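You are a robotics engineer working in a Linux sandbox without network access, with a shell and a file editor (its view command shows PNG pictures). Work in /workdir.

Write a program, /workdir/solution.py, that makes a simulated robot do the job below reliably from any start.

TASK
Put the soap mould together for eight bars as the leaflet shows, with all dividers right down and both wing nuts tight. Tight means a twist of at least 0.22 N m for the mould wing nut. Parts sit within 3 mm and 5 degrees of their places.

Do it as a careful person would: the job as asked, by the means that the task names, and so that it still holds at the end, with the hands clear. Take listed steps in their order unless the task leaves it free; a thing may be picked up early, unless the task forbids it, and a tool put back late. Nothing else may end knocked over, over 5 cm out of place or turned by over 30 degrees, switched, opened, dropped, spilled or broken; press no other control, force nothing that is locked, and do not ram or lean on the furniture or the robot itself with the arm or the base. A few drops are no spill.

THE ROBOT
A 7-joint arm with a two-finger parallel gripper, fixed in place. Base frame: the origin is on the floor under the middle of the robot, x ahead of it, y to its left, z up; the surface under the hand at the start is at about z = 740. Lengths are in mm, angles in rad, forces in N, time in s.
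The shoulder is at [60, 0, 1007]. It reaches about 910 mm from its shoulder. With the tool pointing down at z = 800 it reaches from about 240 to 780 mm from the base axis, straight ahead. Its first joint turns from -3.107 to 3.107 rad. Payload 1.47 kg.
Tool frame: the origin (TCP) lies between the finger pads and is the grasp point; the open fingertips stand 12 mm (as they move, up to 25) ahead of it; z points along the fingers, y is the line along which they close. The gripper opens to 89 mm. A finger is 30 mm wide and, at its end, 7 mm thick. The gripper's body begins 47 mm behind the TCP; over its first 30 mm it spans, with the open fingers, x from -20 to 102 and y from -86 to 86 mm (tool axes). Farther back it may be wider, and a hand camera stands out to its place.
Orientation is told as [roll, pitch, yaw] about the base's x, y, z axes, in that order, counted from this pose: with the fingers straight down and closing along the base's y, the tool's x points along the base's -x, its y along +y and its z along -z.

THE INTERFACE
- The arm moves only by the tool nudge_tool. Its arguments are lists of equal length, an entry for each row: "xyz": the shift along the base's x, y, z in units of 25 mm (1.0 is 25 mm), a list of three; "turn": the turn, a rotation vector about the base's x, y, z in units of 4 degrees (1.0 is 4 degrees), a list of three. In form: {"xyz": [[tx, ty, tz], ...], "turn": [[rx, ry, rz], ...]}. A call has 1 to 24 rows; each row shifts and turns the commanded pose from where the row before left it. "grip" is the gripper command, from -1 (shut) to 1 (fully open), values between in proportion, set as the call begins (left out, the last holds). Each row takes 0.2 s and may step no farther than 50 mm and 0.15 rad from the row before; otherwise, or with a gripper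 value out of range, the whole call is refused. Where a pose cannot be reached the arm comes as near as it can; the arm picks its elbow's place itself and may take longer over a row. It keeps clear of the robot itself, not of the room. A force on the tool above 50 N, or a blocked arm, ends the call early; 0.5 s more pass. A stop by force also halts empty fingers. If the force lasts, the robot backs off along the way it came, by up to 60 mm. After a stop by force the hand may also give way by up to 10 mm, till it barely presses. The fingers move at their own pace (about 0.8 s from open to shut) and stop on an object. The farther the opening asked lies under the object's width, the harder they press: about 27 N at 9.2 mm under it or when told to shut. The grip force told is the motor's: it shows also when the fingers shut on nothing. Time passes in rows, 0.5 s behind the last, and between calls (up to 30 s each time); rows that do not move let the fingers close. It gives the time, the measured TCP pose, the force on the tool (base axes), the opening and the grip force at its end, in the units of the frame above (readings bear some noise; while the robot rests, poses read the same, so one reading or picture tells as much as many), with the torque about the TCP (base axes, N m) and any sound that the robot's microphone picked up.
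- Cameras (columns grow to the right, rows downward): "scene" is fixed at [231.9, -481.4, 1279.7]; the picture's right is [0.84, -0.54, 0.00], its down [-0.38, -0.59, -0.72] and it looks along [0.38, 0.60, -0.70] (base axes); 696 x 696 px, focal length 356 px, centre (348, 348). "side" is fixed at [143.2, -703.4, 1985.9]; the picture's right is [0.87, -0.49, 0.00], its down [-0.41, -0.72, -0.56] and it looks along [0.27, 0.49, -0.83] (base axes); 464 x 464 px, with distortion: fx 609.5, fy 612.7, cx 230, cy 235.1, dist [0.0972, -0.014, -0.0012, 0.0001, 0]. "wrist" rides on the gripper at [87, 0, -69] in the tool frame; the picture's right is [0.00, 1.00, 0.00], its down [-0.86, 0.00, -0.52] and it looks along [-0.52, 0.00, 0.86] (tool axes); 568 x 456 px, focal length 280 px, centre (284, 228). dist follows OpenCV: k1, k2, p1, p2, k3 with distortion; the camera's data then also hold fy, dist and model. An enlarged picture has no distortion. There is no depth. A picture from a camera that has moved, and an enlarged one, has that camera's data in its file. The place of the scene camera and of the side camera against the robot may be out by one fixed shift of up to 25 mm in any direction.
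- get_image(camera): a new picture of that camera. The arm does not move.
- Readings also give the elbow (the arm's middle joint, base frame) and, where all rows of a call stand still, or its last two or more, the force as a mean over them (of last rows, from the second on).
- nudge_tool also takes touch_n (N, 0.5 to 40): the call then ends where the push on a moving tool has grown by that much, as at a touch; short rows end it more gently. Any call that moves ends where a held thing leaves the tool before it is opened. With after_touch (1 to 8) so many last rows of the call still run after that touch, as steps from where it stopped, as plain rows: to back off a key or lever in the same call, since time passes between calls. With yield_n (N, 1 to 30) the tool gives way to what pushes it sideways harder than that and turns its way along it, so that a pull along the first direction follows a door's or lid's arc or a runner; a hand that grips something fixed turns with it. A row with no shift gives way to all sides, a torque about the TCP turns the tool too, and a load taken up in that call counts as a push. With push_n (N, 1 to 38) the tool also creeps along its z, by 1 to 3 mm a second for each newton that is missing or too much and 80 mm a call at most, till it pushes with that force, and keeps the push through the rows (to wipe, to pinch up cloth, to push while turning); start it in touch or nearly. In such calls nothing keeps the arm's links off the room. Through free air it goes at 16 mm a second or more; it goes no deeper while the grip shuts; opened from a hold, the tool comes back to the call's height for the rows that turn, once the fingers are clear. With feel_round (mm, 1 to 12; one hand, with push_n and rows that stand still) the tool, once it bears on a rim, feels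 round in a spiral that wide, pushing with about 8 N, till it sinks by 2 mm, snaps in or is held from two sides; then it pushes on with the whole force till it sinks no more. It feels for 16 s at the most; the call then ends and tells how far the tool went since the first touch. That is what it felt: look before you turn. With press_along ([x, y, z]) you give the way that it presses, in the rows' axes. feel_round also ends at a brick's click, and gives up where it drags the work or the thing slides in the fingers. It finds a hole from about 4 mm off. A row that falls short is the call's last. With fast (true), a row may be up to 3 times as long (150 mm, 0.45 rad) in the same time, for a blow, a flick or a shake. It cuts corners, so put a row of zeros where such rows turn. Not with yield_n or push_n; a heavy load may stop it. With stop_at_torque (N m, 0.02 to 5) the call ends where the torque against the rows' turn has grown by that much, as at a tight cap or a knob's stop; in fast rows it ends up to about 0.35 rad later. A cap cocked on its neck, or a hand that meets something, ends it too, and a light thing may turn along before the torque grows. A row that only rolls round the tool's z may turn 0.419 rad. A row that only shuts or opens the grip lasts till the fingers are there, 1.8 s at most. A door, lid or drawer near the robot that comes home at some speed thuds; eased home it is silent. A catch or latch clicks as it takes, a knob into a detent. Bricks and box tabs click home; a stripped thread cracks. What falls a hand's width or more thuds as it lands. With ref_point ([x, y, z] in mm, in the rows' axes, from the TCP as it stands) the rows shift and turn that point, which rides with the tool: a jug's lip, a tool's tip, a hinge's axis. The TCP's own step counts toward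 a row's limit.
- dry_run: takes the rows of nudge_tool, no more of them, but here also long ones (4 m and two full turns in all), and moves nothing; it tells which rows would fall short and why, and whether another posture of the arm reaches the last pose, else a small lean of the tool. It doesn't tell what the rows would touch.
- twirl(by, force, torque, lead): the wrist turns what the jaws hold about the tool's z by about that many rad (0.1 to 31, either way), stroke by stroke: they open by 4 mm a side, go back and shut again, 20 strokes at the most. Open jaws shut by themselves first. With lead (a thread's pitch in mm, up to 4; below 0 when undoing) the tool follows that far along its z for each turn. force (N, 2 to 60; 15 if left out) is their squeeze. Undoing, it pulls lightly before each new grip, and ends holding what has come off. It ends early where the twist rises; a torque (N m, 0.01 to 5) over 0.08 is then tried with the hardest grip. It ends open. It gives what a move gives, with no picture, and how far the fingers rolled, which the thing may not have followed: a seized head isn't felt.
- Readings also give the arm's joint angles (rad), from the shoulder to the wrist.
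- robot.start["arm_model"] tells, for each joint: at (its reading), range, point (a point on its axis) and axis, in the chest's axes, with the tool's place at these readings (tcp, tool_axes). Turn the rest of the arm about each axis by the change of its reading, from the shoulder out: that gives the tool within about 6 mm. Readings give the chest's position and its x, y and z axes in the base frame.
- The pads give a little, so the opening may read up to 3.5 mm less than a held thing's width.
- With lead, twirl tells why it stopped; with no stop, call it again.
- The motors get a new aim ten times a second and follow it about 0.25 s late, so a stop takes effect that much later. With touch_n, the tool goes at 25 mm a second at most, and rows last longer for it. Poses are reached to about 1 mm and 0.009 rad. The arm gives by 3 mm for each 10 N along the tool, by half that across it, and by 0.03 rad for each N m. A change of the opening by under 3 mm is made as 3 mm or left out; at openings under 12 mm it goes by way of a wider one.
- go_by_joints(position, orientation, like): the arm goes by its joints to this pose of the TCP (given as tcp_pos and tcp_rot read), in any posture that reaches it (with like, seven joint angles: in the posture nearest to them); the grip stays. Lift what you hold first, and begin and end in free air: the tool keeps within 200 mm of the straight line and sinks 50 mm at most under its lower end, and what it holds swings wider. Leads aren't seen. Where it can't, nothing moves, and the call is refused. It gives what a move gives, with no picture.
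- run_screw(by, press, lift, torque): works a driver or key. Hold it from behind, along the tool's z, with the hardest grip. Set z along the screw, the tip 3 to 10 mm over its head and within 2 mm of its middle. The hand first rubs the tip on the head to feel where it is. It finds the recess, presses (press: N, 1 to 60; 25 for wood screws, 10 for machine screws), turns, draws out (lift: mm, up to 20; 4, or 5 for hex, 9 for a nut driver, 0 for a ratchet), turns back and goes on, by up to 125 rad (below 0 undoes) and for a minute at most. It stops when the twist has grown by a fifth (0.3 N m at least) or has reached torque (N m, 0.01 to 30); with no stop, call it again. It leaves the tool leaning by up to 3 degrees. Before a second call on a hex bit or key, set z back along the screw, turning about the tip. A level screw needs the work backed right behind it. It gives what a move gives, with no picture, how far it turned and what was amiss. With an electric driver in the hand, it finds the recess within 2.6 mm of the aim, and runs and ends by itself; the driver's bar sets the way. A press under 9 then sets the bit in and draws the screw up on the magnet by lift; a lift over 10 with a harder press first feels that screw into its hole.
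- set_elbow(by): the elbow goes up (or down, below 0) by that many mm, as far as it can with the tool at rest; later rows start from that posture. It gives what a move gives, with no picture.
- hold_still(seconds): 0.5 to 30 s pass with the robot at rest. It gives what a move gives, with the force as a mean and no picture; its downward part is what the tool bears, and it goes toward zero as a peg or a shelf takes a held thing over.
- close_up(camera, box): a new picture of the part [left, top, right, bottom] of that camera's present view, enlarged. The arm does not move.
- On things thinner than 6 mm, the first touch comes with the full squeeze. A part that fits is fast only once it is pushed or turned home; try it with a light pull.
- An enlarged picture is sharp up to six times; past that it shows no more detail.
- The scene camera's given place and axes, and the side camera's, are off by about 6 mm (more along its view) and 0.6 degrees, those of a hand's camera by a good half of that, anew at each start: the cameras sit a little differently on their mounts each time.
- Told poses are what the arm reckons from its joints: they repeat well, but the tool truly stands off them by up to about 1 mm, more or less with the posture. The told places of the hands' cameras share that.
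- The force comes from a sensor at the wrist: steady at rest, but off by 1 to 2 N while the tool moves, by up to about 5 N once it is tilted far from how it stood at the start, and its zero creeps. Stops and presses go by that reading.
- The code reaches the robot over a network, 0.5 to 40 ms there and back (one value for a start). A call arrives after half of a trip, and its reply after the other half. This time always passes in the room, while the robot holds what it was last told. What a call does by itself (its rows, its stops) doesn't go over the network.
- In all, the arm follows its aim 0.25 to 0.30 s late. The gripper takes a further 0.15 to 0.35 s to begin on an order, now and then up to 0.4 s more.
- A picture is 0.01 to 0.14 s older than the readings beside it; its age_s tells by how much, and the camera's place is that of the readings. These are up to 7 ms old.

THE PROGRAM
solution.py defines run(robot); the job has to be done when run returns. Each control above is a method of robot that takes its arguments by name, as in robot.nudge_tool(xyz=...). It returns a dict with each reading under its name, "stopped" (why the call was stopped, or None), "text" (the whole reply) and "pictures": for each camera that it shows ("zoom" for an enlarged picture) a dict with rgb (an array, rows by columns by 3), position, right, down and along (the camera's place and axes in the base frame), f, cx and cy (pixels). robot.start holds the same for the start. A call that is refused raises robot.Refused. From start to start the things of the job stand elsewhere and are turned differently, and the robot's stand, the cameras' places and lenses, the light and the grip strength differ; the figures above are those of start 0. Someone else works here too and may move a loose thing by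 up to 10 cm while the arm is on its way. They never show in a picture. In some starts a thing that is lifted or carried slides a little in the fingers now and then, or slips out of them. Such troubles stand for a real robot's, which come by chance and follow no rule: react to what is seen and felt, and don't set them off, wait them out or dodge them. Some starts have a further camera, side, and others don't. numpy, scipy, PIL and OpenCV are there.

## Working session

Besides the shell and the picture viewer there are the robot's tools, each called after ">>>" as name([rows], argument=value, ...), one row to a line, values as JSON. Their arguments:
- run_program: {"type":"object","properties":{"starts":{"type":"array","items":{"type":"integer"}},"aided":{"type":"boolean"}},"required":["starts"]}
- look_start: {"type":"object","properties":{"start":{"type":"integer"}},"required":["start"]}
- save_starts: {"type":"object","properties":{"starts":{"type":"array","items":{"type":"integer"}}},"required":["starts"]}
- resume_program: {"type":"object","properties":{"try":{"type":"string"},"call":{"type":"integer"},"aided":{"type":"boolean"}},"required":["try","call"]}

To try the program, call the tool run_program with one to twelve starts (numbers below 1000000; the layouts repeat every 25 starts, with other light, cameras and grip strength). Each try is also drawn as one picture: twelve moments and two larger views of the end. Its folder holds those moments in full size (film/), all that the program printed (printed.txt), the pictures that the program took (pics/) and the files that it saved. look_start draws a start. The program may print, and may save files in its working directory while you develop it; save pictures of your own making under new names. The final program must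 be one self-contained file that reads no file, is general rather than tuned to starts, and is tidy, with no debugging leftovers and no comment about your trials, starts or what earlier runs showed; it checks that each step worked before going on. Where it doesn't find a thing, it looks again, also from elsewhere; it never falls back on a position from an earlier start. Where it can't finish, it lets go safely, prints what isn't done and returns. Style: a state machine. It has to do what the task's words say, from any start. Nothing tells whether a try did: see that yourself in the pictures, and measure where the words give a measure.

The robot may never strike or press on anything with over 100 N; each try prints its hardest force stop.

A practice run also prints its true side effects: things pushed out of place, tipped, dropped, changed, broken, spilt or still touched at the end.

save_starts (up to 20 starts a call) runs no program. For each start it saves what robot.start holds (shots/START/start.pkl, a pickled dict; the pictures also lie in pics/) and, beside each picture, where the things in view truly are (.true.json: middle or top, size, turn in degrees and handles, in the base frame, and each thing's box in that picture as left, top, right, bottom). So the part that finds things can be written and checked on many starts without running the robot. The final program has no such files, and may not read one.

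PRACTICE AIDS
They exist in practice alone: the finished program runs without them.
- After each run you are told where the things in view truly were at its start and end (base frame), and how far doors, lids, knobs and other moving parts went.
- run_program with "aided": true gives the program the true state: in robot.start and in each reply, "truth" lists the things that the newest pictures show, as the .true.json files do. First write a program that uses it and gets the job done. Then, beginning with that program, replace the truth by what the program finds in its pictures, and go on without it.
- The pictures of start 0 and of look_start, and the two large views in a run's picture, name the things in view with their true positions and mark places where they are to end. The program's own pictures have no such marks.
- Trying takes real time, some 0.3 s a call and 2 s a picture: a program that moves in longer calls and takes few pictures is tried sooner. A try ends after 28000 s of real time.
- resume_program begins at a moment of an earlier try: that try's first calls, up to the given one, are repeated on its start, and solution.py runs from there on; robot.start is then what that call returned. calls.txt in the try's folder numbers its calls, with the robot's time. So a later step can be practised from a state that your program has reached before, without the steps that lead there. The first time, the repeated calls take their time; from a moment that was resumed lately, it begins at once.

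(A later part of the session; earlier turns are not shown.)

View /workdir/runs/067_start309/film.png

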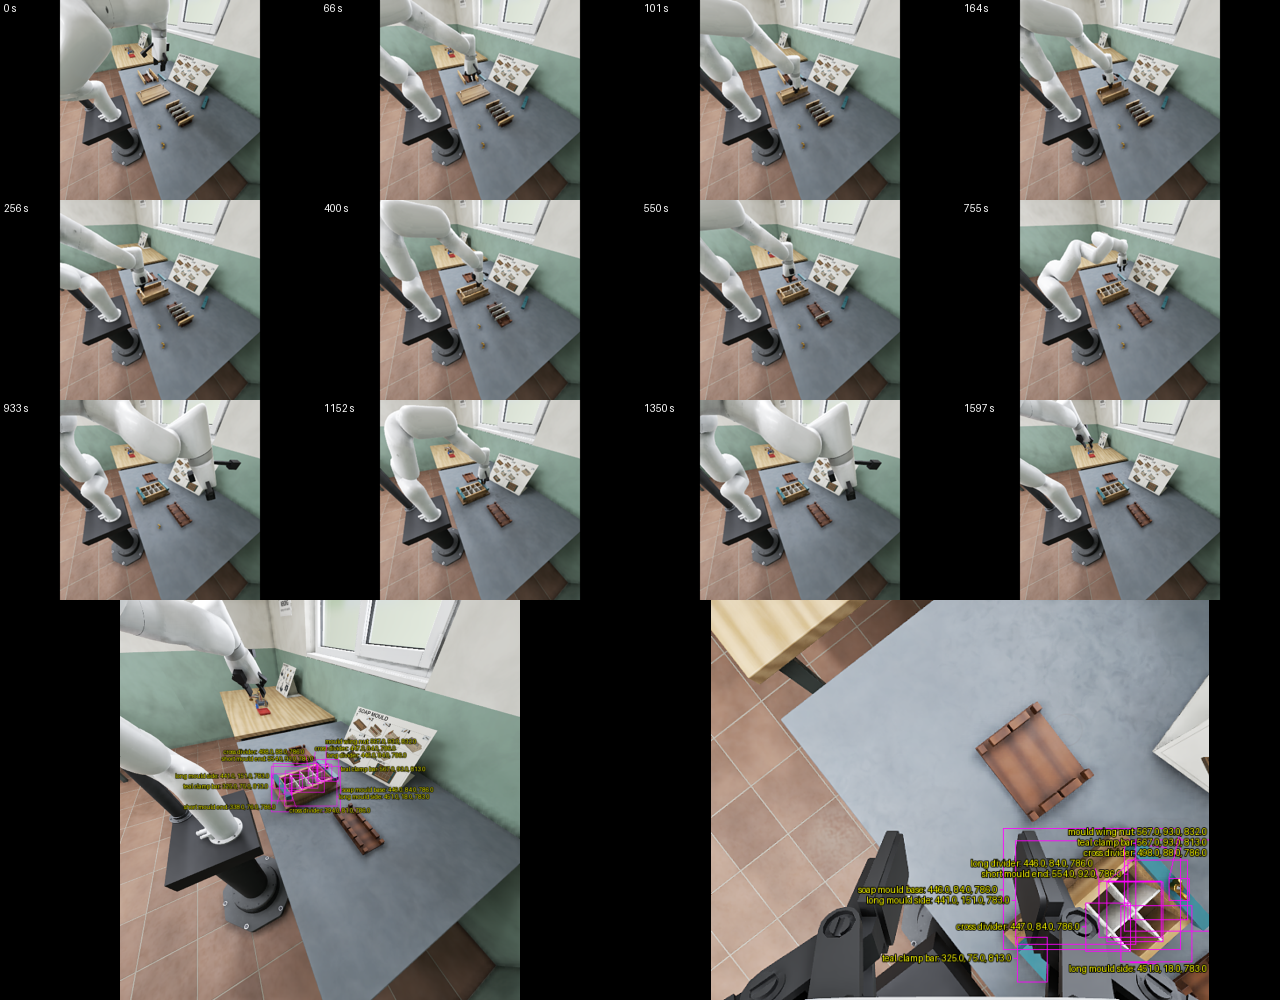

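```bash
cd /workdir; head -c 1500 runs/067_start305/calls.txt; echo; echo ...; sed -n 225,300p runs/067_start305/calls.txt | cut -c1-220
```

```text
1 0.8 s nudge_tool
2 1.6 s nudge_tool
3 5.2 s go_by_joints
4 7.2 s nudge_tool
5 8.0 s nudge_tool
6 8.0 s get_image
7 11.0 s nudge_tool
8 12.6 s nudge_tool
9 12.6 s get_image
10 15.5 s nudge_tool
11 16.3 s nudge_tool
12 16.3 s get_image
13 19.1 s nudge_tool
14 19.9 s nudge_tool
15 19.9 s get_image
16 22.6 s nudge_tool
17 23.3 s nudge_tool
18 23.4 s get_image
19 26.2 s nudge_tool
20 27.0 s set_elbow
21 27.8 s nudge_tool
22 28.6 s nudge_tool
23 28.6 s get_image
24 30.8 s nudge_tool
25 31.8 s set_elbow
26 32.6 s nudge_tool
27 32.6 s get_image
28 37.5 s nudge_tool
29 38.3 s nudge_tool
30 38.3 s get_image
31 43.8 s nudge_tool
32 45.3 s nudge_tool
33 46.1 s set_elbow
34 46.9 s nudge_tool
35 47.7 s nudge_tool
36 47.7 s get_image
37 50.2 s nudge_tool
38 50.2 s get_image
39 69.1 s nudge_tool
40 74.5 s nudge_tool
41 76.7 s nudge_tool
42 77.5 s nudge_tool
43 77.5 s get_image
44 78.6 s nudge_tool
45 80.9 s nudge_tool
46 82.1 s nudge_tool
47 83.7 s nudge_tool
48 86.2 s nudge_tool
49 86.2 s get_image
50 87.8 s nudge_tool
51 87.9 s get_image
52 89.0 s hold_still
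53 92.5 s nudge_tool
54 96.7 s nudge_tool
55 98.5 s nudge_tool
56 103.8 s nudge_tool
57 109.2 s nudge_tool
58 114.6 s nudge_tool
59 117.7 s nudge_tool
60 118.5 s nudge_tool
61 119.7 s nudge_tool
62 121.5 s nudge_tool
63 123.3 s nudge_tool
64 124.9 s nudge_tool
65 125.7 s nudge_tool
66 125.7 s get_image
67 127.7 s nudge_tool
68 128.5 s nudge_tool
69 128.5 s get_image
70 130.8 s nudge_tool
71 132.4 s nudge_tool
72 133.2 s nudge_tool
73
...
225 401.4 s nudge_tool
226 402.3 s set_elbow
227 403.1 s nudge_tool
228 403.1 s get_image
229 405.2 s nudge_tool
230 406.2 s set_elbow
231 407.0 s nudge_tool
232 407.0 s get_image
233 409.1 s nudge_tool
234 409.9 s nudge_tool
235 409.9 s get_image
236 421.6 s nudge_tool
237 422.7 s set_elbow
238 423.5 s nudge_tool
239 423.5 s get_image
240 426.4 s nudge_tool
241 428.0 s nudge_tool
242 428.1 s get_image
243 431.2 s nudge_tool
244 432.0 s nudge_tool
245 432.0 s get_image
246 435.0 s nudge_tool
247 435.8 s nudge_tool
248 435.8 s get_image
249 439.9 s nudge_tool
250 440.7 s nudge_tool
251 440.7 s get_image
252 443.4 s nudge_tool
253 444.3 s set_elbow
254 445.0 s nudge_tool
255 445.1 s get_image
256 447.3 s nudge_tool
257 448.3 s set_elbow
258 449.1 s nudge_tool
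259 449.1 s get_image
260 471.2 s nudge_tool
261 474.6 s nudge_tool
262 475.6 s set_elbow
263 476.4 s nudge_tool
264 476.4 s get_image
265 478.5 s nudge_tool
266 479.3 s nudge_tool
267 479.3 s get_image
268 482.0 s nudge_tool
269 482.9 s set_elbow
270 483.7 s nudge_tool
271 483.7 s get_image
272 487.0 s nudge_tool
273 487.8 s nudge_tool
274 487.8 s get_image
275 490.6 s nudge_tool
276 491.3 s nudge_tool
277 491.4 s get_image
278 494.2 s nudge_tool
279 495.0 s nudge_tool
280 495.0 s get_image
281 497.7 s nudge_tool
282 499.3 s nudge_tool
283 499.3 s get_image
284 516.8 s nudge_tool
285 522.3 s nudge_tool
286 523.1 s nudge_tool
287 523.9 s nudge_tool
288 523.9 s get_image
289 525.6 s nudge_tool
290 526.4 s nudge_tool
291 526.4 s get_image
292 528.3 s nudge_tool
293 529.1 s nudge_tool
294 529.1 s get_image
295 530.9 s nudge_tool
296 531.7 s nudge_tool
297 531.7 s get_image
298 547.9 s nudge_tool
299 549.0 s set_elbow
300 549.8 s nudge_tool
```

```bash
cd /workdir; cat src/e_arm.py; cat src/f_plan_nut.py
```

```text
# ---------------------------------------------------------------- the arm

DOWN = np.diag([-1.0, 1.0, -1.0])
FULL_OPENING = 88.8
CAMERA_TILT = 31.1 * DEG
LEAST_BEND, MOST_TWIST, EASY_STRETCH = 0.15, 2.95, 220.0


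def tool_axes(yaw, pitch=0.0, roll=0.0):
    """Fingers down with the camera's side towards `yaw`; a positive pitch swings the fingertips that way."""
    return rot(EZ * (yaw + math.pi)) @ DOWN @ rot(EY * pitch) @ rot(EX * roll)


class Trouble(Exception):
    """A step did not go as planned."""


class Arm:
    """Moves the tool along rows and keeps the newest readings."""

    def __init__(self, robot):
        self.robot = robot
        self.holding, self.out_of_reach = False, []
        self.read(robot.start)
        self.aim = self.tool.copy()
        model = robot.start["arm_model"]
        chest = np.array(robot.start["chest position"], float)
        self.zero, self.limits = np.array(model["at"]), np.array(model["range"])
        self.pivots, self.hinges = np.array(model["point"]) + chest, unit(model["axis"])
        self.zero_tool = pose(np.array(model["tcp"]) + chest,
                              Rotation.from_matrix(np.array(model["tool_axes"]).T).as_matrix())
        self.shoulder, elbow, wrist = self.pivots[[1, 3, 5]]
        self.upper_arm, self.forearm = norm(elbow - self.shoulder), norm(wrist - elbow)
        self.forearm_kink = math.acos(abs(unit(wrist - elbow) @ self.hinges[4]))
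        in_tool = apply(inv(self.zero_tool), wrist)
        self.wrist_back, self.wrist_aside = -in_tool[2], norm(in_tool[:2])

    def read(self, reply):
        self.tool = pose(reply["tcp_pos"], Rotation.from_euler("xyz", reply["tcp_rot"]).as_matrix() @ DOWN)
        self.opening, self.joints = reply["opening"], np.array(reply["joint angles"])
        self.force, self.torque = np.array(reply["force"]), np.array(reply["wrist_torque"])
        self.text, self.stopped = reply["text"], reply["stopped"]

    # -- what the arm can do; these take one pose or a stack of poses

    def to_wrist(self, tool):
        return tool[..., :3, 3] - self.wrist_back * tool[..., :3, 2] - self.shoulder

    def stretch(self, tool):
        """The distance that upper arm and forearm have to span."""
        fingers, to_wrist = tool[..., :3, 2], self.to_wrist(tool)
        return np.hypot(dot(to_wrist, fingers), norm(np.cross(to_wrist, fingers)) - self.wrist_aside)

    def spare_reach(self, tool):
        """By how much the arm is short of being stretched, or of being folded up, at this pose."""
        stretch, to_wrist = self.stretch(tool), self.to_wrist(tool)
        to_camera = tool[..., :2, :] @ np.r_[HAND_BOXES[4].mean(axis=0), 1] - self.shoulder[:2]
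        return np.min([self.upper_arm + self.forearm - stretch, stretch - 140, norm(to_wrist[..., :2]) - 160,
                       norm(to_camera) - 150], axis=0)

    def bearing(self, point):
        return np.arctan2(point[..., 1] - self.shoulder[1], point[..., 0] - self.shoulder[0])

    def heading(self, tool):
        """The hand's turn against the arm: 0 with the camera on the outer side; the wrist cannot pass pi."""
        yaw = np.arctan2(tool[..., 1, 0] + tool[..., 0, 1], tool[..., 0, 0] - tool[..., 1, 1])
        return wrap(yaw - self.bearing(tool[..., :3, 3]))

    def wrist(self, tool):
        """With the elbow up: how far the wrist is from straightening or bending back, and its last joint's turn."""
        (across, closing, fingers), to_wrist = np.moveaxis(tool[..., :3, :3], -1, 0), self.to_wrist(tool)
        out = unit(to_wrist * (1, 1, 0))
        to_wrist = to_wrist - self.wrist_aside * unit(out - dot(out, fingers)[..., None] * fingers)
        out, distance = unit(to_wrist * (1, 1, 0)), norm(to_wrist)
        cosine = (self.forearm ** 2 + distance ** 2 - self.upper_arm ** 2) / (2 * self.forearm * distance)
        slope = np.arcsin(to_wrist[..., 2] / distance) - np.arccos(np.clip(cosine, -1, 1)) - self.forearm_kink
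        forearm, under = (np.cos(angle)[..., None] * out + np.sin(angle)[..., None] * EZ
                          for angle in (slope, slope - math.pi / 2))
        heading, twist = self.heading(tool), np.arctan2(dot(forearm, closing), dot(forearm, across))
        return dot(fingers, under) + 0.8 * np.abs(dot(fingers, np.cross(EZ, out))), heading + wrap(twist - heading)

    def forward(self, joints):
        frame, pivots, hinges = np.eye(4), [], []
        for pivot, hinge, angle in zip(self.pivots, self.hinges, joints - self.zero):
            pivots.append(apply(frame, pivot))
            hinges.append(frame[:3, :3] @ hinge)
            frame = frame @ shift(*pivot) @ spin(hinge * angle) @ shift(*-pivot)
        return frame @ self.zero_tool, np.array(pivots), np.array(hinges)

    def easy_posture(self, tool):
        """Joint angles for the pose, with the elbow up over the line from shoulder to hand."""
        joints = np.array([self.bearing(tool[:3, 3]), 0.1, 0, 1.9, 0, 1.2, -self.heading(tool)])
        freedom = np.array([1, 1, 0.15, 1, 1, 1, 1])
        for _ in range(60):
            reached, pivots, hinges = self.forward(joints)
            error = np.r_[tool[:3, 3] - reached[:3, 3], 300 * rot_vector(tool[:3, :3] @ reached[:3, :3].T)]
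            if norm(error) < 0.5:
                break
            slope = np.r_[np.cross(hinges, reached[:3, 3] - pivots).T, 300 * hinges.T] * freedom
            step = freedom * (slope.T @ np.linalg.solve(slope @ slope.T + 50 * np.eye(6), error))
            joints = np.clip(joints + step * min(1, 0.4 / np.abs(step).max()), *self.limits.T)
        return joints

    # -- moving

    @staticmethod
    def rows(start, poses):
        """The steps from pose to pose. The robot rounds each shift to 0.1 mm, so the poses are put on that grid."""
        frames = np.array([start] + poses)
        turns = rot_vector(frames[1:, :3, :3] @ np.swapaxes(frames[:-1, :3, :3], 1, 2))
        return {"xyz": (np.diff(frames[:, :3, 3].round(1), axis=0) / 25).tolist(), "turn": (turns / (4 * DEG)).tolist()}

    def follow(self, poses, **options):
        """Sends one row for each pose. Gives False where the way was ended early."""
        for first in range(0, len(poses), 24):
            way = [self.aim] + poses[first:first + 24]
            rows = self.rows(way[0], way[1:])
            self.read(self.robot.nudge_tool(**rows, **options))
            self.aim = way[-1].copy()
            distance, angle = gap(self.aim, self.tool)
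            if "out of reach" in self.text and (distance > 2.5 or angle > 0.03):
                self.aim = self.tool.copy()
                self.out_of_reach.append(poses[-1])
                raise Trouble("the arm falls short of a pose")
            if self.stopped and "on the row's line" in self.stopped:
                row = int(re.search(r"row (\d+)", self.stopped)[1]) - 1
                along = unit(rows["xyz"][row])
                self.aim = shift(*along * (along @ (self.tool - way[row])[:3, 3])) @ way[row]
            elif self.stopped:
                self.aim = self.tool.copy()
            if self.holding and (self.opening < 1.2 or "left the tool" in (self.stopped or "")):
                self.holding = False
                raise Trouble("the part has left the fingers")
            if self.stopped:
                return False
        return True

    def between(self, start, target, step=40.0, turn=0.12):
        distance, angle = gap(start, target)
        count = max(1, math.ceil(max(distance / step, angle / turn)))
        return [blend(start, target, (k + 1) / count) for k in range(count)]

    def line(self, *targets, step=40.0, turn=0.12, **options):
        poses = []
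        for start, target in zip((self.aim,) + targets, targets):
            poses += self.between(start, target, step, turn)
        return self.follow(poses, **options)

    def polar(self, tool):
        """Bearing, distance and height of a pose, the hand's heading and its lean."""
        bearing, heading = self.bearing(tool[:3, 3]), self.heading(tool)
        lean = rot_vector(tool_axes(bearing + heading).T @ tool[:3, :3])
        return np.r_[bearing, norm(tool[:2, 3] - self.shoulder[:2]), tool[2, 3], heading, lean]

    def from_polar(self, values):
        bearing, distance, height, heading = values[:4]
        position = self.shoulder[:2] + distance * np.array([math.cos(bearing), math.sin(bearing)])
        return pose(np.r_[position, height], tool_axes(bearing + heading) @ rot(values[4:]))

    def eased(self, values, spare=8):
        """The pose of these polar values, drawn in and leaning less as far as the arm's reach and its wrist ask."""
        values = values.copy()
        for _ in range(150):
            tool = self.from_polar(values)
            bend, twist = self.wrist(tool)
            if self.spare_reach(tool) < spare:
                values = max((values + step * np.eye(7)[1] for step in (-2, 2)),
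                             key=lambda option: self.spare_reach(self.from_polar(option)))
            elif (bend < LEAST_BEND or abs(twist) > MOST_TWIST) and norm(values[4:]) > 0.02:
                values[4:] *= 0.95
            else:
                break
        return tool

    def route(self, target, height, distances):
        """A way up to the height, round the shoulder within these distances, and out again to over the target."""
        first, last = self.polar(self.aim), self.polar(target)
        first[2], last[2] = max(first[2], height), max(last[2], height)
        stations = [first, last]
        if abs(first[0] - last[0]) > 0.15 or abs(first[3] - last[3]) > 0.3:
            stations[1:1] = first.copy(), last.copy()
            for station in stations[1:3]:
                station[1] = np.clip(station[1], *distances)
        way = [first]
        for start, stop in zip(stations, stations[1:]):
            count = math.ceil(np.max(np.abs(stop - start) / (0.07, 40, 40, 0.12, 0.1, 0.1, 0.1)))
            way += [start + (stop - start) * (k + 1) / count for k in range(count)]
        return [self.eased(values) for values in way]

    def travel(self, way, target, watch=None):
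        """Goes along the way and down to the target; with `watch`, in short stretches, calling it after each."""
        stretch = 8 if watch else len(way)
        for first in range(0, len(way), stretch):
            if not self.line(*way[first:first + stretch], step=48, turn=0.145):
                raise Trouble("the way was blocked: " + self.stopped)
            if watch:
                watch()
        if abs(self.joints[2]) > 0.3 and target[2, 2] < -0.8:
            self.raise_elbow()
        if not self.line(target, step=20):
            raise Trouble("the way down was blocked: " + self.stopped)
        distance, angle = gap(target, self.tool)
        if distance > 0.9 or angle > 0.012:
            self.aim = pose(blend(target, self.tool, 0.6)[:3, 3], (self.tool if angle > 0.012 else target)[:3, :3])
            self.line(target)

    def settle(self, target, tolerance=0.4):
        """Goes to the pose and takes out what the readings show to be left over, sideways."""
        aim = target
        for _ in range(3):
            self.line(aim)
            error = target[:3, 3] - self.tool[:3, 3]
            if norm(error[:2]) < tolerance:
                break
            aim = shift(*np.clip(0.6 * error, -0.5, 0.5)) @ aim

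    def realign(self, target):
        """Takes the free hand to the pose, and takes out an offset that a push has left between aim and tool."""
        self.line(target)
        if abs((target - self.tool)[2, 3]) > 1.5:
            self.aim = pose(self.tool[:3, 3], target[:3, :3])
            self.line(target)

    def lower(self, depth, force, step=1.0):
        """Goes straight down until it touches with this force; tells whether it did."""
        return not self.line(shift(z=-depth) @ self.aim, step=step, touch_n=force)

    def press(self):
        """Bears down on what it has just touched; gives the height at which that holds it."""
        self.line(shift(z=-2) @ self.aim, step=1)
        return self.tool[2, 3]

    def unwind(self, bearing):
        """Rises and goes by the joints into the easy posture at this bearing; tells whether there was a way."""
        height = 1130 if self.holding else 1080
        self.strive(self.eased(self.polar(shift(z=max(0.0, height - 20 - self.aim[2, 3])) @ self.aim), 20))
        target = self.from_polar(np.array([bearing, 420, height, 0, 0, 0, 0]))
        orientation = Rotation.from_matrix(target[:3, :3] @ DOWN).as_euler("xyz")
        try:
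            self.read(self.robot.go_by_joints(position=target[:3, 3].tolist(), orientation=orientation.tolist(),
                                              like=self.easy_posture(target).tolist()))
        except self.robot.Refused:
            return False
        self.aim = self.tool.copy() if self.stopped else target
        return True

    def ease_joints(self):
        """Unwinds an arm whose elbow has swung far aside or whose wrist has turned over; tells whether it did."""
        wound = np.any(np.abs(self.joints[[2, 4, 6]]) > (1.25, 2.2, 3)) or self.joints[5] < 0
        return wound and self.unwind(self.bearing(self.tool[:3, 3]))

    def swing_over(self):
        """Takes the elbow across the shoulder, which eases a first joint that is at its end."""
        bearing, distance, height, heading = self.polar(self.aim)[:4]
        distance = 300 if distance > 420 else 600
        self.strive(self.from_polar(np.array([bearing, distance, max(height, 1100), heading, 0, 0, 0])))
        self.raise_elbow()

    def raise_elbow(self):
        self.read(self.robot.set_elbow(by=100))
        self.aim = self.tool.copy()

    def strive(self, target):
        """Goes as far towards the pose as the arm can."""
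        self.read(self.robot.nudge_tool(**self.rows(self.aim, self.between(self.aim, target)[:24])))
        self.aim = self.tool.copy()

    def grip(self, opening):
        self.follow([self.aim], grip=float(np.clip(2 * opening / FULL_OPENING - 1, -1, 1)))

    def rest(self, seconds=0.5):
        self.read(self.robot.hold_still(seconds=seconds))

    def look(self, window=None):
        """A picture of the wrist camera, or an enlarged one of a window of it."""
        if window is None:
            picture = self.robot.get_image(camera="wrist")["pictures"]["wrist"]
        else:
            picture = self.robot.close_up(camera="wrist", box=[int(edge) for edge in window])["pictures"]["zoom"]
        return View(picture, self.tool.copy(), self.opening)


# ---------------------------------------------------------------- planning for the wing nuts

STAND_UP_PITCH = 63 * DEG


@dataclass
class NutGrasp:
    """How a nut is taken, and whether it can be screwed on that way or has to be set down again."""
    tool: np.ndarray
    width: float
    for_screwing: bool
    play: float = 5.0

    @property
    def opening(self):
        return self.width + 2 * self.play


def stands(frame):
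    return frame[2, 2] > math.cos(12 * DEG)


def nut_grasps(frame):
    """Ways to take a nut from where it rests, with their cost."""
    level = apply(frame, np.concatenate(NUT_PIECES))[:, 2].min()
    holds = [(EX, TIP_HEIGHT, WING_SPAN),
             (EY, 5.0, 2 * HUB_RADIUS) if stands(frame) else (EZ, NUT.middle[2], NUT.size[2])]
    for (across, height, width), flip, pitch, roll, aside in itertools.product(
            holds, (-1, 1), (0, -3, -10, 10, -20, 20, -30, 30), (0, -7, 7), (0, -7, 7, -11, 11, -14, 14)):
        closing, point = frame[:3, :3] @ across, apply(frame, (0, 0, height))
        flat, droop = closing * (1, 1, 0), max(0.0, width / 2 * abs(closing[2]) - 1.3) * (across is EX)
        if norm(flat) < 0.88:
            continue
        width *= norm(flat) if across is EX else 1
        axes = tool_axes(math.atan2(flat[1], flat[0]) + flip * math.pi / 2, pitch * DEG, roll * DEG)
        axes = rot(0.07 * np.cross(flat, closing)) @ axes
        for_screwing = across is EY and pitch == roll == aside == 0
        for_tipping = across is EX and aside == -7 and pitch <= 0 and axes[:, 0] @ frame[:3, 2] > 0.7
        cost = 0 if for_screwing or for_tipping else 8 + abs(aside) / 2
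        tool = pose(point - axes @ (aside, 0, fingertip_reach(width)), axes)
        lowest = apply(tool, corners(box(-15.5, 15.5, -width / 2 - 7, width / 2 + 7, 0, fingertip_reach(width))))
        depth = (lowest[:, 2].min() - level) / -axes[2, 2]
        if depth - droop > 1.8:
            cost += abs(pitch + 2) / 6 + abs(roll) / 4 + max(0.0, 4 - depth + droop)
            for play in (5.0, 2.5):
                yield cost + 5 - play, NutGrasp(tool @ shift(z=depth), width, for_screwing, play)


def plan_nut_grasp(arm, nut, things, shunned, like=None):
    """The best way to take the nut, or None; a way `like` an earlier one is preferred. Each miss asks for more room."""
    around, options = [thing for thing in things if thing not in (nut, TABLE)], []
    for cost, grasp in nut_grasps(nut.pose):
        gaps = [gap(grasp.tool, tool) for tool in shunned]
        cost += 6 * sum(distance < 6 and angle < 8 * DEG for distance, angle in gaps)
        change = 0 if like is None else gap(like, grasp.tool)[1]
        options.append((cost + strain(arm, grasp.tool, 40) + change / 3, grasp))
    for cost, grasp in sorted(options, key=lambda option: option[0]):
        if cost < math.inf and min(hand_clearance(shift(z=rise) @ grasp.tool, grasp.opening, around)
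                                   for rise in (2.5, 30)) > 1.5 + 2 * len(shunned):
            return grasp
    return None


def plan_nut_rest(arm, nut, things):
    """The tool's pose that sets the held nut down on a free spot: tipped up onto its hub, or level."""
    around = [thing for thing in things if thing not in (nut, TABLE)]
    here, hub_stands_out, options = arm.aim @ nut.pose, nut.pose[0, 3] < -16, []
    for spot, heading in itertools.product(table_spots(arm, things), np.arange(-105, 106, 15) * DEG):
        axes = tool_axes(arm.bearing(spot) + heading)
        if hub_stands_out and tool_axes(0, STAND_UP_PITCH)[2] @ nut.pose[:3, 2] > math.cos(36 * DEG) > here[2, 2]:
            axes = axes @ rot(EY * STAND_UP_PITCH)
        else:
            axis = axes @ nut.pose[:3, 2]
            wanted = EZ if here[2, 2] > 0.7 else unit(axis * (1, 1, 0))
            axes = rot(unit(np.cross(axis, wanted)) * math.acos(min(axis @ wanted, 1))) @ axes
        tool = set_down(pose(spot, axes @ nut.pose[:3, :3]), TABLE_Z) @ inv(nut.pose)
        options.append((strain(arm, tool, 40) + norm(spot[:2] - here[:2, 3]) / 150 + abs(norm(spot[:2]) - 540) / 150
                        + abs(heading - arm.heading(arm.aim)) / 3, tool))

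    def crowding(tool):
        room = min(hand_clearance(tool, 60, around), clearance(tool @ nut.pose, NUT.solids, around) - 30)
        return max(0, 50 - room) / 10 if room > 10 else math.inf
    return cheapest(options, crowding)
```

```bash
cd /workdir; cat src/f_plan.py
```

```text
# ---------------------------------------------------------------- planning grasps

TABLE = Body(Shape("table", "grey", (30, 30, 30)), pose((0, 0, TABLE_Z)))
TABLE.shape.solids = box(270, 2000, -2000, 2000, -100, 0)[None]  # without its near edge, over which a part may dip
REACH_MARGIN = 10.0
STANDOFF = 55.0
STEEPEST_LEAN = 66 * DEG


@dataclass(eq=False)
class Seat:
    """A place in the mould, in the frame of the base; a part meets it `entry` mm before it is home."""
    name: str
    shape: Shape
    pose: np.ndarray
    entry: float
    part: Body = None


def mould_seats():
    """The seats in the order of the leaflet."""
    quarter, bar_top = math.pi / 2, WALL_HEIGHT + BAR_THICKNESS
    return ([Seat("a long side", SIDE, flat_pose(0, y, WALL_HEIGHT, yaw), GROOVE_DEPTH)
             for y, yaw in ((-GROOVE_Y, 0), (GROOVE_Y, math.pi))]
            + [Seat("a short end", END, flat_pose(x, 0, WALL_HEIGHT, yaw), WALL_HEIGHT)
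               for x, yaw in ((-END_X, -quarter), (END_X, quarter))]
            + [Seat("the long divider", LONG_DIVIDER, flat_pose(0, 0, WALL_HEIGHT), WALL_HEIGHT)]
            + [Seat("a cross divider", CROSS_DIVIDER, flat_pose(x, 0, WALL_HEIGHT, quarter), WALL_HEIGHT)
               for x in CROSS_X]
            + [Seat("a clamp bar", BAR, flat_pose(x, 0, bar_top, quarter), STUD_HEIGHT - WALL_HEIGHT)
               for x in (-STUD_X, STUD_X)]
            + [Seat("a wing nut", NUT, flat_pose(x, 0, bar_top), STUD_HEIGHT - bar_top) for x in (-STUD_X, STUD_X)])


def separation(frame, solids, other_frame, other_solids):
    """A lower bound on the distance between two sets of boxes; below zero where they overlap."""
    own, other = frame[:3, :3].T, other_frame[:3, :3].T
    crossed = np.cross(own[:, None], other[None]).reshape(-1, 3)
    axes = np.r_[own, other, unit(crossed[norm(crossed) > 0.05])]
    (middle, half), (other_middle, other_half) = (
        (apply(f, boxes.mean(axis=1)) @ axes.T, (boxes[:, 1] - boxes[:, 0]) / 2 @ np.abs(axes @ f[:3, :3]).T)
        for f, boxes in ((frame, solids), (other_frame, other_solids)))
    return (np.abs(middle[:, None] - other_middle) - half[:, None] - other_half).max(axis=2).min()


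def clearance(frame, solids, bodies):
    return min((separation(frame, solids, body.frame, body.shape.solids) for body in bodies), default=math.inf)


def hand_clearance(tool, opening, bodies):
    return clearance(tool, np.r_[finger_boxes(opening), HAND_BOXES], bodies)


def strain(arm, tool, rise):
    """How awkward it is to work at each pose, behind it and `rise` mm above it; infinite where the arm cannot."""
    lean, (bend, twist) = np.arctan2(norm(tool[..., :2, 2]), -tool[..., 2, 2]), arm.wrist(tool)
    spare = np.min([arm.spare_reach(tool), arm.spare_reach(shift(z=rise) @ tool),
                    arm.spare_reach(tool @ shift(z=-STANDOFF)) + 6], axis=0)
    twist = np.abs(twist)
    cost = (np.maximum(30 - spare, 0) / 10 + np.maximum(twist - 2.6, 0) * 12 + 0.1 * twist
            + np.maximum(0.4 - bend, 0) * 12 + np.maximum(lean - 48 * DEG, 0) / (4 * DEG)
            + np.maximum(EASY_STRETCH - arm.stretch(tool @ shift(z=-STANDOFF)), 0) / 8)
    for missed in arm.out_of_reach:
        off = tool - missed
        cost = cost + 15 * (norm(off[..., :2, 3]) < 60) * (norm(norm(off[..., :3, :3])) < 0.6)
    possible = (lean < STEEPEST_LEAN) & (spare > REACH_MARGIN) & (bend > LEAST_BEND) & (twist < MOST_TWIST)
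    return np.where(possible, cost, math.inf)[()]


def cheapest(options, surcharge):
    """Of (cost, option) pairs the option that is cheapest once a surcharge, dear to work out, is added."""
    best = math.inf, None
    for cost, option in sorted(options, key=lambda pair: pair[0]):
        if cost >= best[0]:
            break
        best = min(best, (cost + surcharge(option), option), key=lambda pair: pair[0])
    return best[1]


@dataclass(eq=False)
class Grasp:
    """The tool's pose in the part's frame as the fingers close, and once they have drawn the part square.

    The part is thought of as turned by `symmetry` first. Only some grasps can bring it into a seat.
    """
    closing: np.ndarray
    holding: np.ndarray
    width: float
    play: float
    depth: float
    cost: float
    symmetry: np.ndarray
    for_seating: bool = False

    @property
    def opening(self):
        return self.width + 2 * self.play

    def crowding(self, tool, around):
        """The cost of what is near the hand at this pose of the tool, on its way there and as the fingers close."""
        room = hand_clearance(tool, self.opening, around)
        for back, opening in ((STANDOFF, self.opening), (0, self.width + 1)):
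            if room > 1:
                room = min(room, hand_clearance(tool @ shift(z=-back), opening, around))
        return max(0.0, 5 - room) / 2 if room > 1 else math.inf


def grasp_from_above(width, offset, depth, yaw, pitch, roll, play, cost):
    tip = (offset, 0, 15.5 * abs(math.sin(pitch)) - depth)
    closing, holding = (pose(tip, tool_axes(yaw, pitch, lean)) @ shift(z=-fingertip_reach(width)) for lean in (roll, 0))
    cost += abs(pitch) / (6 * DEG) + abs(roll) / (4 * DEG) + (7 - play) / 2
    return Grasp(closing, holding, width, play, depth, cost, np.eye(4))


@functools.cache
def seating_grasps(shape):
    """Ways to hold a part by its faces so that it can go into the mould with an end or a notch in the camera's view.

    The offsets count away from the camera's side.
    """
    offsets = {SIDE: (0, -25, 25, -50, 50, -75, 75), LONG_DIVIDER: (-20, -35, 0, 25, -60, 50),
               BAR: (0, -20, 20, -40, 40)}.get(shape, (22, 17, 28, 11, -24, -32))
    depths = (11, 16) if shape is BAR else (28, 21)
    rolls = (0, -8, 8, -16, 16) if shape is BAR else (0,)
    grasps = [grasp_from_above(shape.size[1], -offset * math.cos(yaw), depth, yaw, pitch * DEG, roll * DEG, play,
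                               0.7 * rank + 3 * (depth != depths[0]))
              for (rank, offset), depth, yaw, pitch, roll, play in itertools.product(
                  enumerate(offsets), depths, (0, math.pi), (0, 8, -8, 16, -16, 24, 32, 40, 48), rolls, (7, 3.5))]
    return [replace(grasp, symmetry=turn, for_seating=True) for grasp in grasps for turn in symmetries(shape)]


@functools.cache
def shifting_grasps(shape):
    """Ways to hold a part from any of its four long faces, only to set it down in another way; deep ones are best."""
    result = []
    for quarters in range(4):
        stance = turned_over(shape, EX, quarters * math.pi / 2)
        length, width, height = np.abs(stance[:3, :3] @ shape.size)
        top = stance @ shift(*shape.middle + EZ * height / 2)
        if shape is BAR and quarters % 2:
            top, width = shift(z=(width - BAR_THICKNESS) / 2) @ top, BAR_THICKNESS
        depths = (26, 14) if height > 30 else (max(height + 7, 16), height - 1.2, max(height / 2, 7))
        for offset, yaw, pitch, depth, play in itertools.product(
                (0, -0.15, 0.15, -0.3, 0.3), (0, math.pi), (0, -12, 12, -28, 28, -45, 45), depths, (7, 3.5)):
            grasp = grasp_from_above(width, offset * length, depth, yaw, pitch * DEG, 0, play,
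                                     abs(offset) * length / 15 + np.interp(depth, (3, 13, 21), (10, 2.5, 0)))
            result.append(replace(grasp, closing=top @ grasp.closing, holding=top @ grasp.holding))
    return [grasp for grasp in result if separation(grasp.closing, HAND_BOXES, np.eye(4), shape.hull) > 3]


@dataclass(eq=False)
class Plan:
    """Takes the part with this grasp into a seat, or else through some poses to rest."""
    part: Body
    grasp: Grasp
    seat: Seat = None
    rest: list = None
    regrips: int = 0


def table_spots(arm, things):
    """Places within easy reach and not far beyond the racks, which stand well inside the table's edges."""
    sideways = [thing.middle[1] for thing in things if thing.shape in (BASE, LONG_RACK, SHORT_RACK)]
    spots = [np.r_[arm.shoulder[:2] + distance * np.array([math.cos(bearing), math.sin(bearing)]), TABLE_Z]
             for bearing in np.arange(-56, 57, 7) * DEG for distance in (330, 400, 470, 540, 610)]
    return [spot for spot in spots if spot[0] > 340 and min(sideways) - 200 < spot[1] < max(sideways) + 200]


def free_spots(arm, things, count):
    """The places that have the most room round them."""
    relief = Relief(things)
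    room = ndimage.distance_transform_edt(relief.heights <= TABLE_Z + 1) * relief.CELL
    return sorted(table_spots(arm, things), key=lambda spot: -room[tuple(relief.cell_of(spot))])[:count]


def resting(frame, shape, level):
    """The pose raised or lowered until the shape rests on the level."""
    return shift(z=level - apply(frame, corners(shape.bounds))[:, 2].min()) @ frame


def plan_standing(arm, shape, grasp, things):
    """The tool's pose that stands a held board on a free spot near by."""
    around, options = [thing for thing in things if thing is not TABLE], []
    for spot, yaw in itertools.product(free_spots(arm, things, 14), np.arange(12) * math.pi / 6):
        rest = resting(flat_pose(*spot, yaw), shape, TABLE_Z)
        tool, room = rest @ grasp.holding, clearance(rest, shape.solids, around)
        options.append((strain(arm, tool, 100) + max(0.0, 40 - room) / 2 + gap(tool, arm.aim)[0] / 150
                        + abs(arm.heading(tool) - arm.heading(arm.aim)), tool))
    tool = cheapest(options, lambda option: grasp.crowding(option, around))
    if tool is None:
        raise Trouble("there is no room to stand the %s on the table" % shape.name)
    return tool


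def propping(shape, slot, width):
    """Poses in which a divider, set into a wide slot, leans more and more until the pegs hold it."""
    half = shape.size[1] / 2
    most = math.atan((width - 1.65 * half) / PEG_HEIGHT)
    for lean in np.linspace(most / 2, most, 10):
        yield slot @ shift(y=PEG_HEIGHT / 2 * math.tan(lean), z=half * math.sin(lean)) @ spin(EX * lean)


def rests(arm, shape, things):
    """Free ways to leave a part, each with its cost and its poses: upright, on end or flat.

    A divider is too thin to stand, so it is propped in a wide slot of a rack: on end at a row of pegs, or upright.
    """
    quarter, to_middle = math.pi / 2, shift(*-shape.middle)
    attitudes = [(spin(EX * side * quarter), 0) for side in (-1, 1)]
    if shape not in DIVIDERS:
        attitudes += [(spin(EY * side * quarter), 3) for side in (-1, 1)] + [(np.eye(4), 0)]
    others = [thing for thing in things if thing is not TABLE]
    for (rank, spot), (attitude, cost), yaw in itertools.product(
            enumerate(free_spots(arm, things, 10)), attitudes, np.arange(8) * math.pi / 4):
        frame = resting(flat_pose(*spot, arm.bearing(spot) + yaw) @ attitude @ to_middle, shape, TABLE_Z)
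        if clearance(frame, shape.bounds[None], others) > 25:
            yield cost + rank / 4, [frame]
    racks = [thing for thing in others if thing.shape in WIDE_SLOTS and shape in DIVIDERS]
    for rack, row, side, lean, edge in itertools.product(racks, (-1, 0, 1), (-1, 1), (0, 2), (0, 2)):
        x, y, width = WIDE_SLOTS[rack.shape]
        slot = rack.pose @ flat_pose(row * x, side * y, 0, lean * quarter)
        for end in (-1, 1) if row else (0,) * int(shape.size[0] > 2 * x + 30):
            stance = shift(z=shape.size[0 if end else 2] / 2) @ spin(EZ * edge * quarter) @ spin(EY * end * quarter)
            frames = [foot @ stance @ to_middle for foot in propping(shape, slot, width)]
            if min(clearance(frames[k], shape.bounds[None], set(others) - {rack}) for k in (0, -1)) > 12:
                yield 3 + (15 - width) / 2, frames


class Planner:
    """Finds the easiest series of moves that brings a part into a seat, by way of rests where it is taken anew.

    `costs` tells what each grasp costs at each stop: the parts as they lie, then the rests, then the seats.
    What crowds the hand is dear to work out, and is added only for the moves that come into question.
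    """
    MOVE_COST = 10.0

    def __init__(self, arm, base, parts, seats, things, grasps, stops=()):
        self.arm, self.parts, self.seats, self.things, self.grasps = arm, parts, seats, things, grasps
        self.rests = [frames for _, frames in stops]
        self.fees = np.r_[[math.inf] * len(parts), [cost + self.MOVE_COST for cost, _ in stops], [0.0] * len(seats)]
        closing, holding, turns = (np.array([getattr(grasp, name) for grasp in grasps])
                                   for name in ("closing", "holding", "symmetry"))
        self.tools = ([(part.frame, turns @ closing) for part in parts]
                      + [(frames[-1], turned) for turned in [turns @ holding] for frames in self.rests]
                      + [(shift(z=1.5) @ base.pose @ seat.pose, holding) for seat in seats])
        hands = np.array([np.r_[finger_boxes(grasp.width), HAND_BOXES] for grasp in grasps])
        middles, halves = hands.mean(axis=2), (hands[:, :, 1] - hands[:, :, 0]) / 2
        self.costs = np.full((len(self.tools), len(grasps)), math.inf, np.float32)
        rises = [40] * (len(parts) + len(stops)) + [seat.entry + 10 for seat in seats]
        firsts = ([None] * len(parts) + [frames[0] if frames[1:] else None for frames in self.rests]
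                  + [None] * len(seats))
        for costs, (frame, held), rise, first in zip(self.costs, self.tools, rises, firsts):
            up = frame[2] @ held
            lowest = up[:, 3] + np.min(dot(middles, up[:, None, :3]) - dot(halves, np.abs(up[:, None, :3])), axis=1)
            open_to = (lowest > TABLE_Z + 1) & (up[:, 2] < -math.cos(STEEPEST_LEAN))
            costs[open_to] = np.max([strain(arm, at @ held[open_to], rise)
                                     for at in (frame, first) if at is not None], axis=0)
        self.costs[-len(seats):, [not grasp.for_seating for grasp in grasps]] = math.inf
        self.checked = np.zeros(self.costs.shape, bool)

    def shun(self, tools):
        """Makes it dear to take a part with the tool near to one of these poses."""
        for (costs, (frame, held)), tool in itertools.product(zip(self.costs, self.tools[:len(self.parts)]), tools):
            off = inv(tool) @ frame @ held
            costs += 8 * (norm(off[:, :3, 3]) < 12) * (np.abs(off[:, 1, 1]) > 0.9)

    def keep_hold(self):
        """Starts from the last grasp, with which the hand holds the part already."""
        self.costs[0], self.checked[0] = math.inf, True
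        self.costs[0, -1] = 0

    def check(self, stop, grasp):
        """Adds the cost of crowding; gives what it has added."""
        if self.checked[stop, grasp]:
            return 0.0
        frame, held = self.tools[stop]
        moved = self.parts if len(self.parts) == 1 else self.parts[stop:stop + 1]
        extra = self.grasps[grasp].crowding(frame @ held[grasp], set(self.things) - {TABLE, *moved})
        self.costs[stop, grasp] += extra
        self.checked[stop, grasp] = True
        return extra

    def series(self):
        """The cheapest moves as far as the costs are known, as (stop, grasp, next stop); empty if there are none."""
        seated = np.arange(len(self.costs)) >= len(self.costs) - len(self.seats)
        left, own, moves = np.where(seated, 0, math.inf), np.float32([grasp.cost for grasp in self.grasps]), []
        for _ in range(4 if self.rests else 1):
            setting = self.costs + np.float32(left + self.fees)[:, None]
            taking = self.costs + (own + setting.min(axis=0))
            left = np.where(seated, 0, taking.min(axis=1))
        first = setting[:-len(self.seats)] if self.rests else setting
        taking[:len(self.parts)] = self.costs[:len(self.parts)] + own + first.min(axis=0)
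        stop = taking[:len(self.parts)].min(axis=1).argmin()
        while not seated[stop] and taking[stop].min() < math.inf:
            grasp = taking[stop].argmin()
            moves.append((stop, grasp, (setting if moves else first)[:, grasp].argmin()))
            stop = moves[-1][2]
        return moves

    def first_move(self):
        """The plan for the first move of the best series, or None."""
        if self.rests:
            for grasp in np.flatnonzero(self.costs[0] < math.inf):
                self.check(0, grasp)
        for _ in range(300 if self.rests else self.costs.size):
            moves = self.series()
            if not moves:
                break
            extra = sum(self.check(stop, grasp) for start, grasp, end in moves for stop in (start, end))
            if extra <= (2 if self.rests else 0):
                start, grasp, end = moves[0]
                plan = Plan(self.parts[start], self.grasps[grasp])
                if len(moves) > 1:
                    rest = self.rests[end - len(self.parts)]
                    return replace(plan, rest=[frame @ plan.grasp.symmetry for frame in rest])
                return replace(plan, seat=self.seats[end - len(self.costs)])
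        return None


def plan_seating(arm, base, parts, seats, things, shunned=()):
    """The easiest way to bring one of the parts straight into one of the seats, or None."""
    planner = Planner(arm, base, parts, seats, things, seating_grasps(seats[0].shape))
    planner.shun(shunned)
    return planner.first_move()


def plan_shifting(arm, base, part, seats, things, shunned=(), used=(), held=None):
    """A way to set the part down so that it can be seated in the end, or None; it may be `held` already.

    A rest is dearer for each time that it has been `used` for this step.
    """
    shape, around = part.shape, [thing for thing in things if thing is not part]
    grasps = seating_grasps(shape) + shifting_grasps(shape)
    grasps += [replace(held, symmetry=np.eye(4), for_seating=False)] if held else []
    stops = [(cost + 4 * sum(norm(apply(frames[-1], shape.middle) - place) < 10 for place in used), frames)
             for cost, frames in rests(arm, shape, around)]
    planner = Planner(arm, base, [part], seats, around, grasps, stops)
    planner.shun(shunned)
    if held:
        planner.keep_hold()
    return planner.first_move()


@dataclass(eq=False)
class Slide:
    """Moves a part through level shifts, with the shut fingertips pressed on it at this pose of the tool."""
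    part: Body
    tool: np.ndarray
    way: list


def fingertips_on(spot, axes):
    """The tool's pose at which the shut fingertips, turned by `axes`, come down on the spot."""
    tool = pose(spot - fingertip_reach(0) * axes[:, 2], axes)
    return shift(z=spot[2] - apply(tool, corners(finger_boxes(0)[0]))[:, 2].min()) @ tool


def shortest_ways(tolls, start):
    """Over a grid with a toll for each cell: the length of the best way to each cell, and a function for its cells."""
    strides = norm(np.moveaxis(np.mgrid[-1:2, -1:2], 0, -1))
    lengths = np.full(tolls.shape, math.inf)
    lengths[start] = 0
    for _ in range(len(tolls)):
        lengths = np.minimum(lengths, ndimage.grey_erosion(lengths, structure=-strides) + tolls)
    padded = np.pad(lengths, 1, constant_values=math.inf)

    def way_to(cell):
        if cell == start:
            return []
        near = padded[cell[0]:cell[0] + 3, cell[1]:cell[1] + 3] + np.where(strides, strides, math.inf)
        return way_to(tuple(np.add(cell, np.unravel_index(near.argmin(), (3, 3))) - 1)) + [cell]
    return lengths, way_to


def plan_sliding(arm, part, things, used):
    """The slide that gives the hand the most room round the part, away from the places `used` before; or None."""
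    around, spots = [thing for thing in things if thing not in (part, TABLE)], np.array(table_spots(arm, things))
    points = apply(part.frame, np.concatenate(NUT_PIECES) if part.shape is NUT else skin(part.shape.bounds[None], 8))
    top = np.r_[part.middle[:2], points[norm((points - part.middle)[:, :2]) < 16, 2].max()]
    relief, level = Relief(around), points[:, 2].min()
    room = np.min([ndimage.distance_transform_edt(relief.heights < level + height) * relief.CELL - berth
                   for height, berth in ((6, 0), (45, 40))], axis=0)
    shifts, here = np.moveaxis(np.mgrid[-240:241:6, -240:241:6, 0:1], 0, -1), (40, 40)
    cells = tuple(np.moveaxis(relief.cell_of(points + shifts), -1, 0))
    buried = np.sum(ndimage.minimum_filter(relief.heights, 3)[cells] > points[:, 2] + 4, axis=-1)
    gaps = np.minimum(room[cells], 30)
    outside = np.maximum(norm((top + shifts - spots)[..., :2]).min(axis=-1) - 45, 0)
    passable = (buried <= buried[here]) & (outside <= outside[here] + 50)
    tolls = np.where(passable, (30 - gaps.min(axis=-1)) / 100, math.inf)
    tolls += np.mean(relief.heights[cells] > points[:, 2] + 4, axis=-1) * 20
    lengths, way_to = shortest_ways(tolls, here)
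    costs = (lengths / 6 + outside / 2 - gaps.min(axis=-1) - gaps.mean(axis=-1)
             + 15 * np.sum(norm((top + shifts - np.array(used))[..., :2]) < 30, axis=-1))
    costs[here] = math.inf
    ends = [tuple(cell) for cell in np.argwhere((costs == ndimage.minimum_filter(costs, 5)) & (costs < math.inf))]

    def awkwardness(tool):
        return strain(arm, tool, 30) if hand_clearance(tool, 0, around) > 1 else math.inf

    tools = []
    for heading, pitch, aside in itertools.product(np.arange(-150, 151, 30) * DEG, (0, -20, 20, 40), (0, -9, 9)):
        axes = tool_axes(arm.bearing(top) + heading, pitch * DEG)
        tool = fingertips_on(top + aside * unit(axes[:, 0] * (1, 1, 0)), axes)
        tools.append((abs(aside) / 4 + abs(pitch) / 10 + awkwardness(tool), tool))
    options = [(cost + costs[end], Slide(part, tool, [shifts[cell][0] for cell in way_to(end)]))
               for end in ends for cost, tool in sorted(tools, key=lambda pair: pair[0])[:15]]
    return cheapest(options, lambda slide: max(awkwardness(shift(*step) @ slide.tool) for step in slide.way[::-3]))
```

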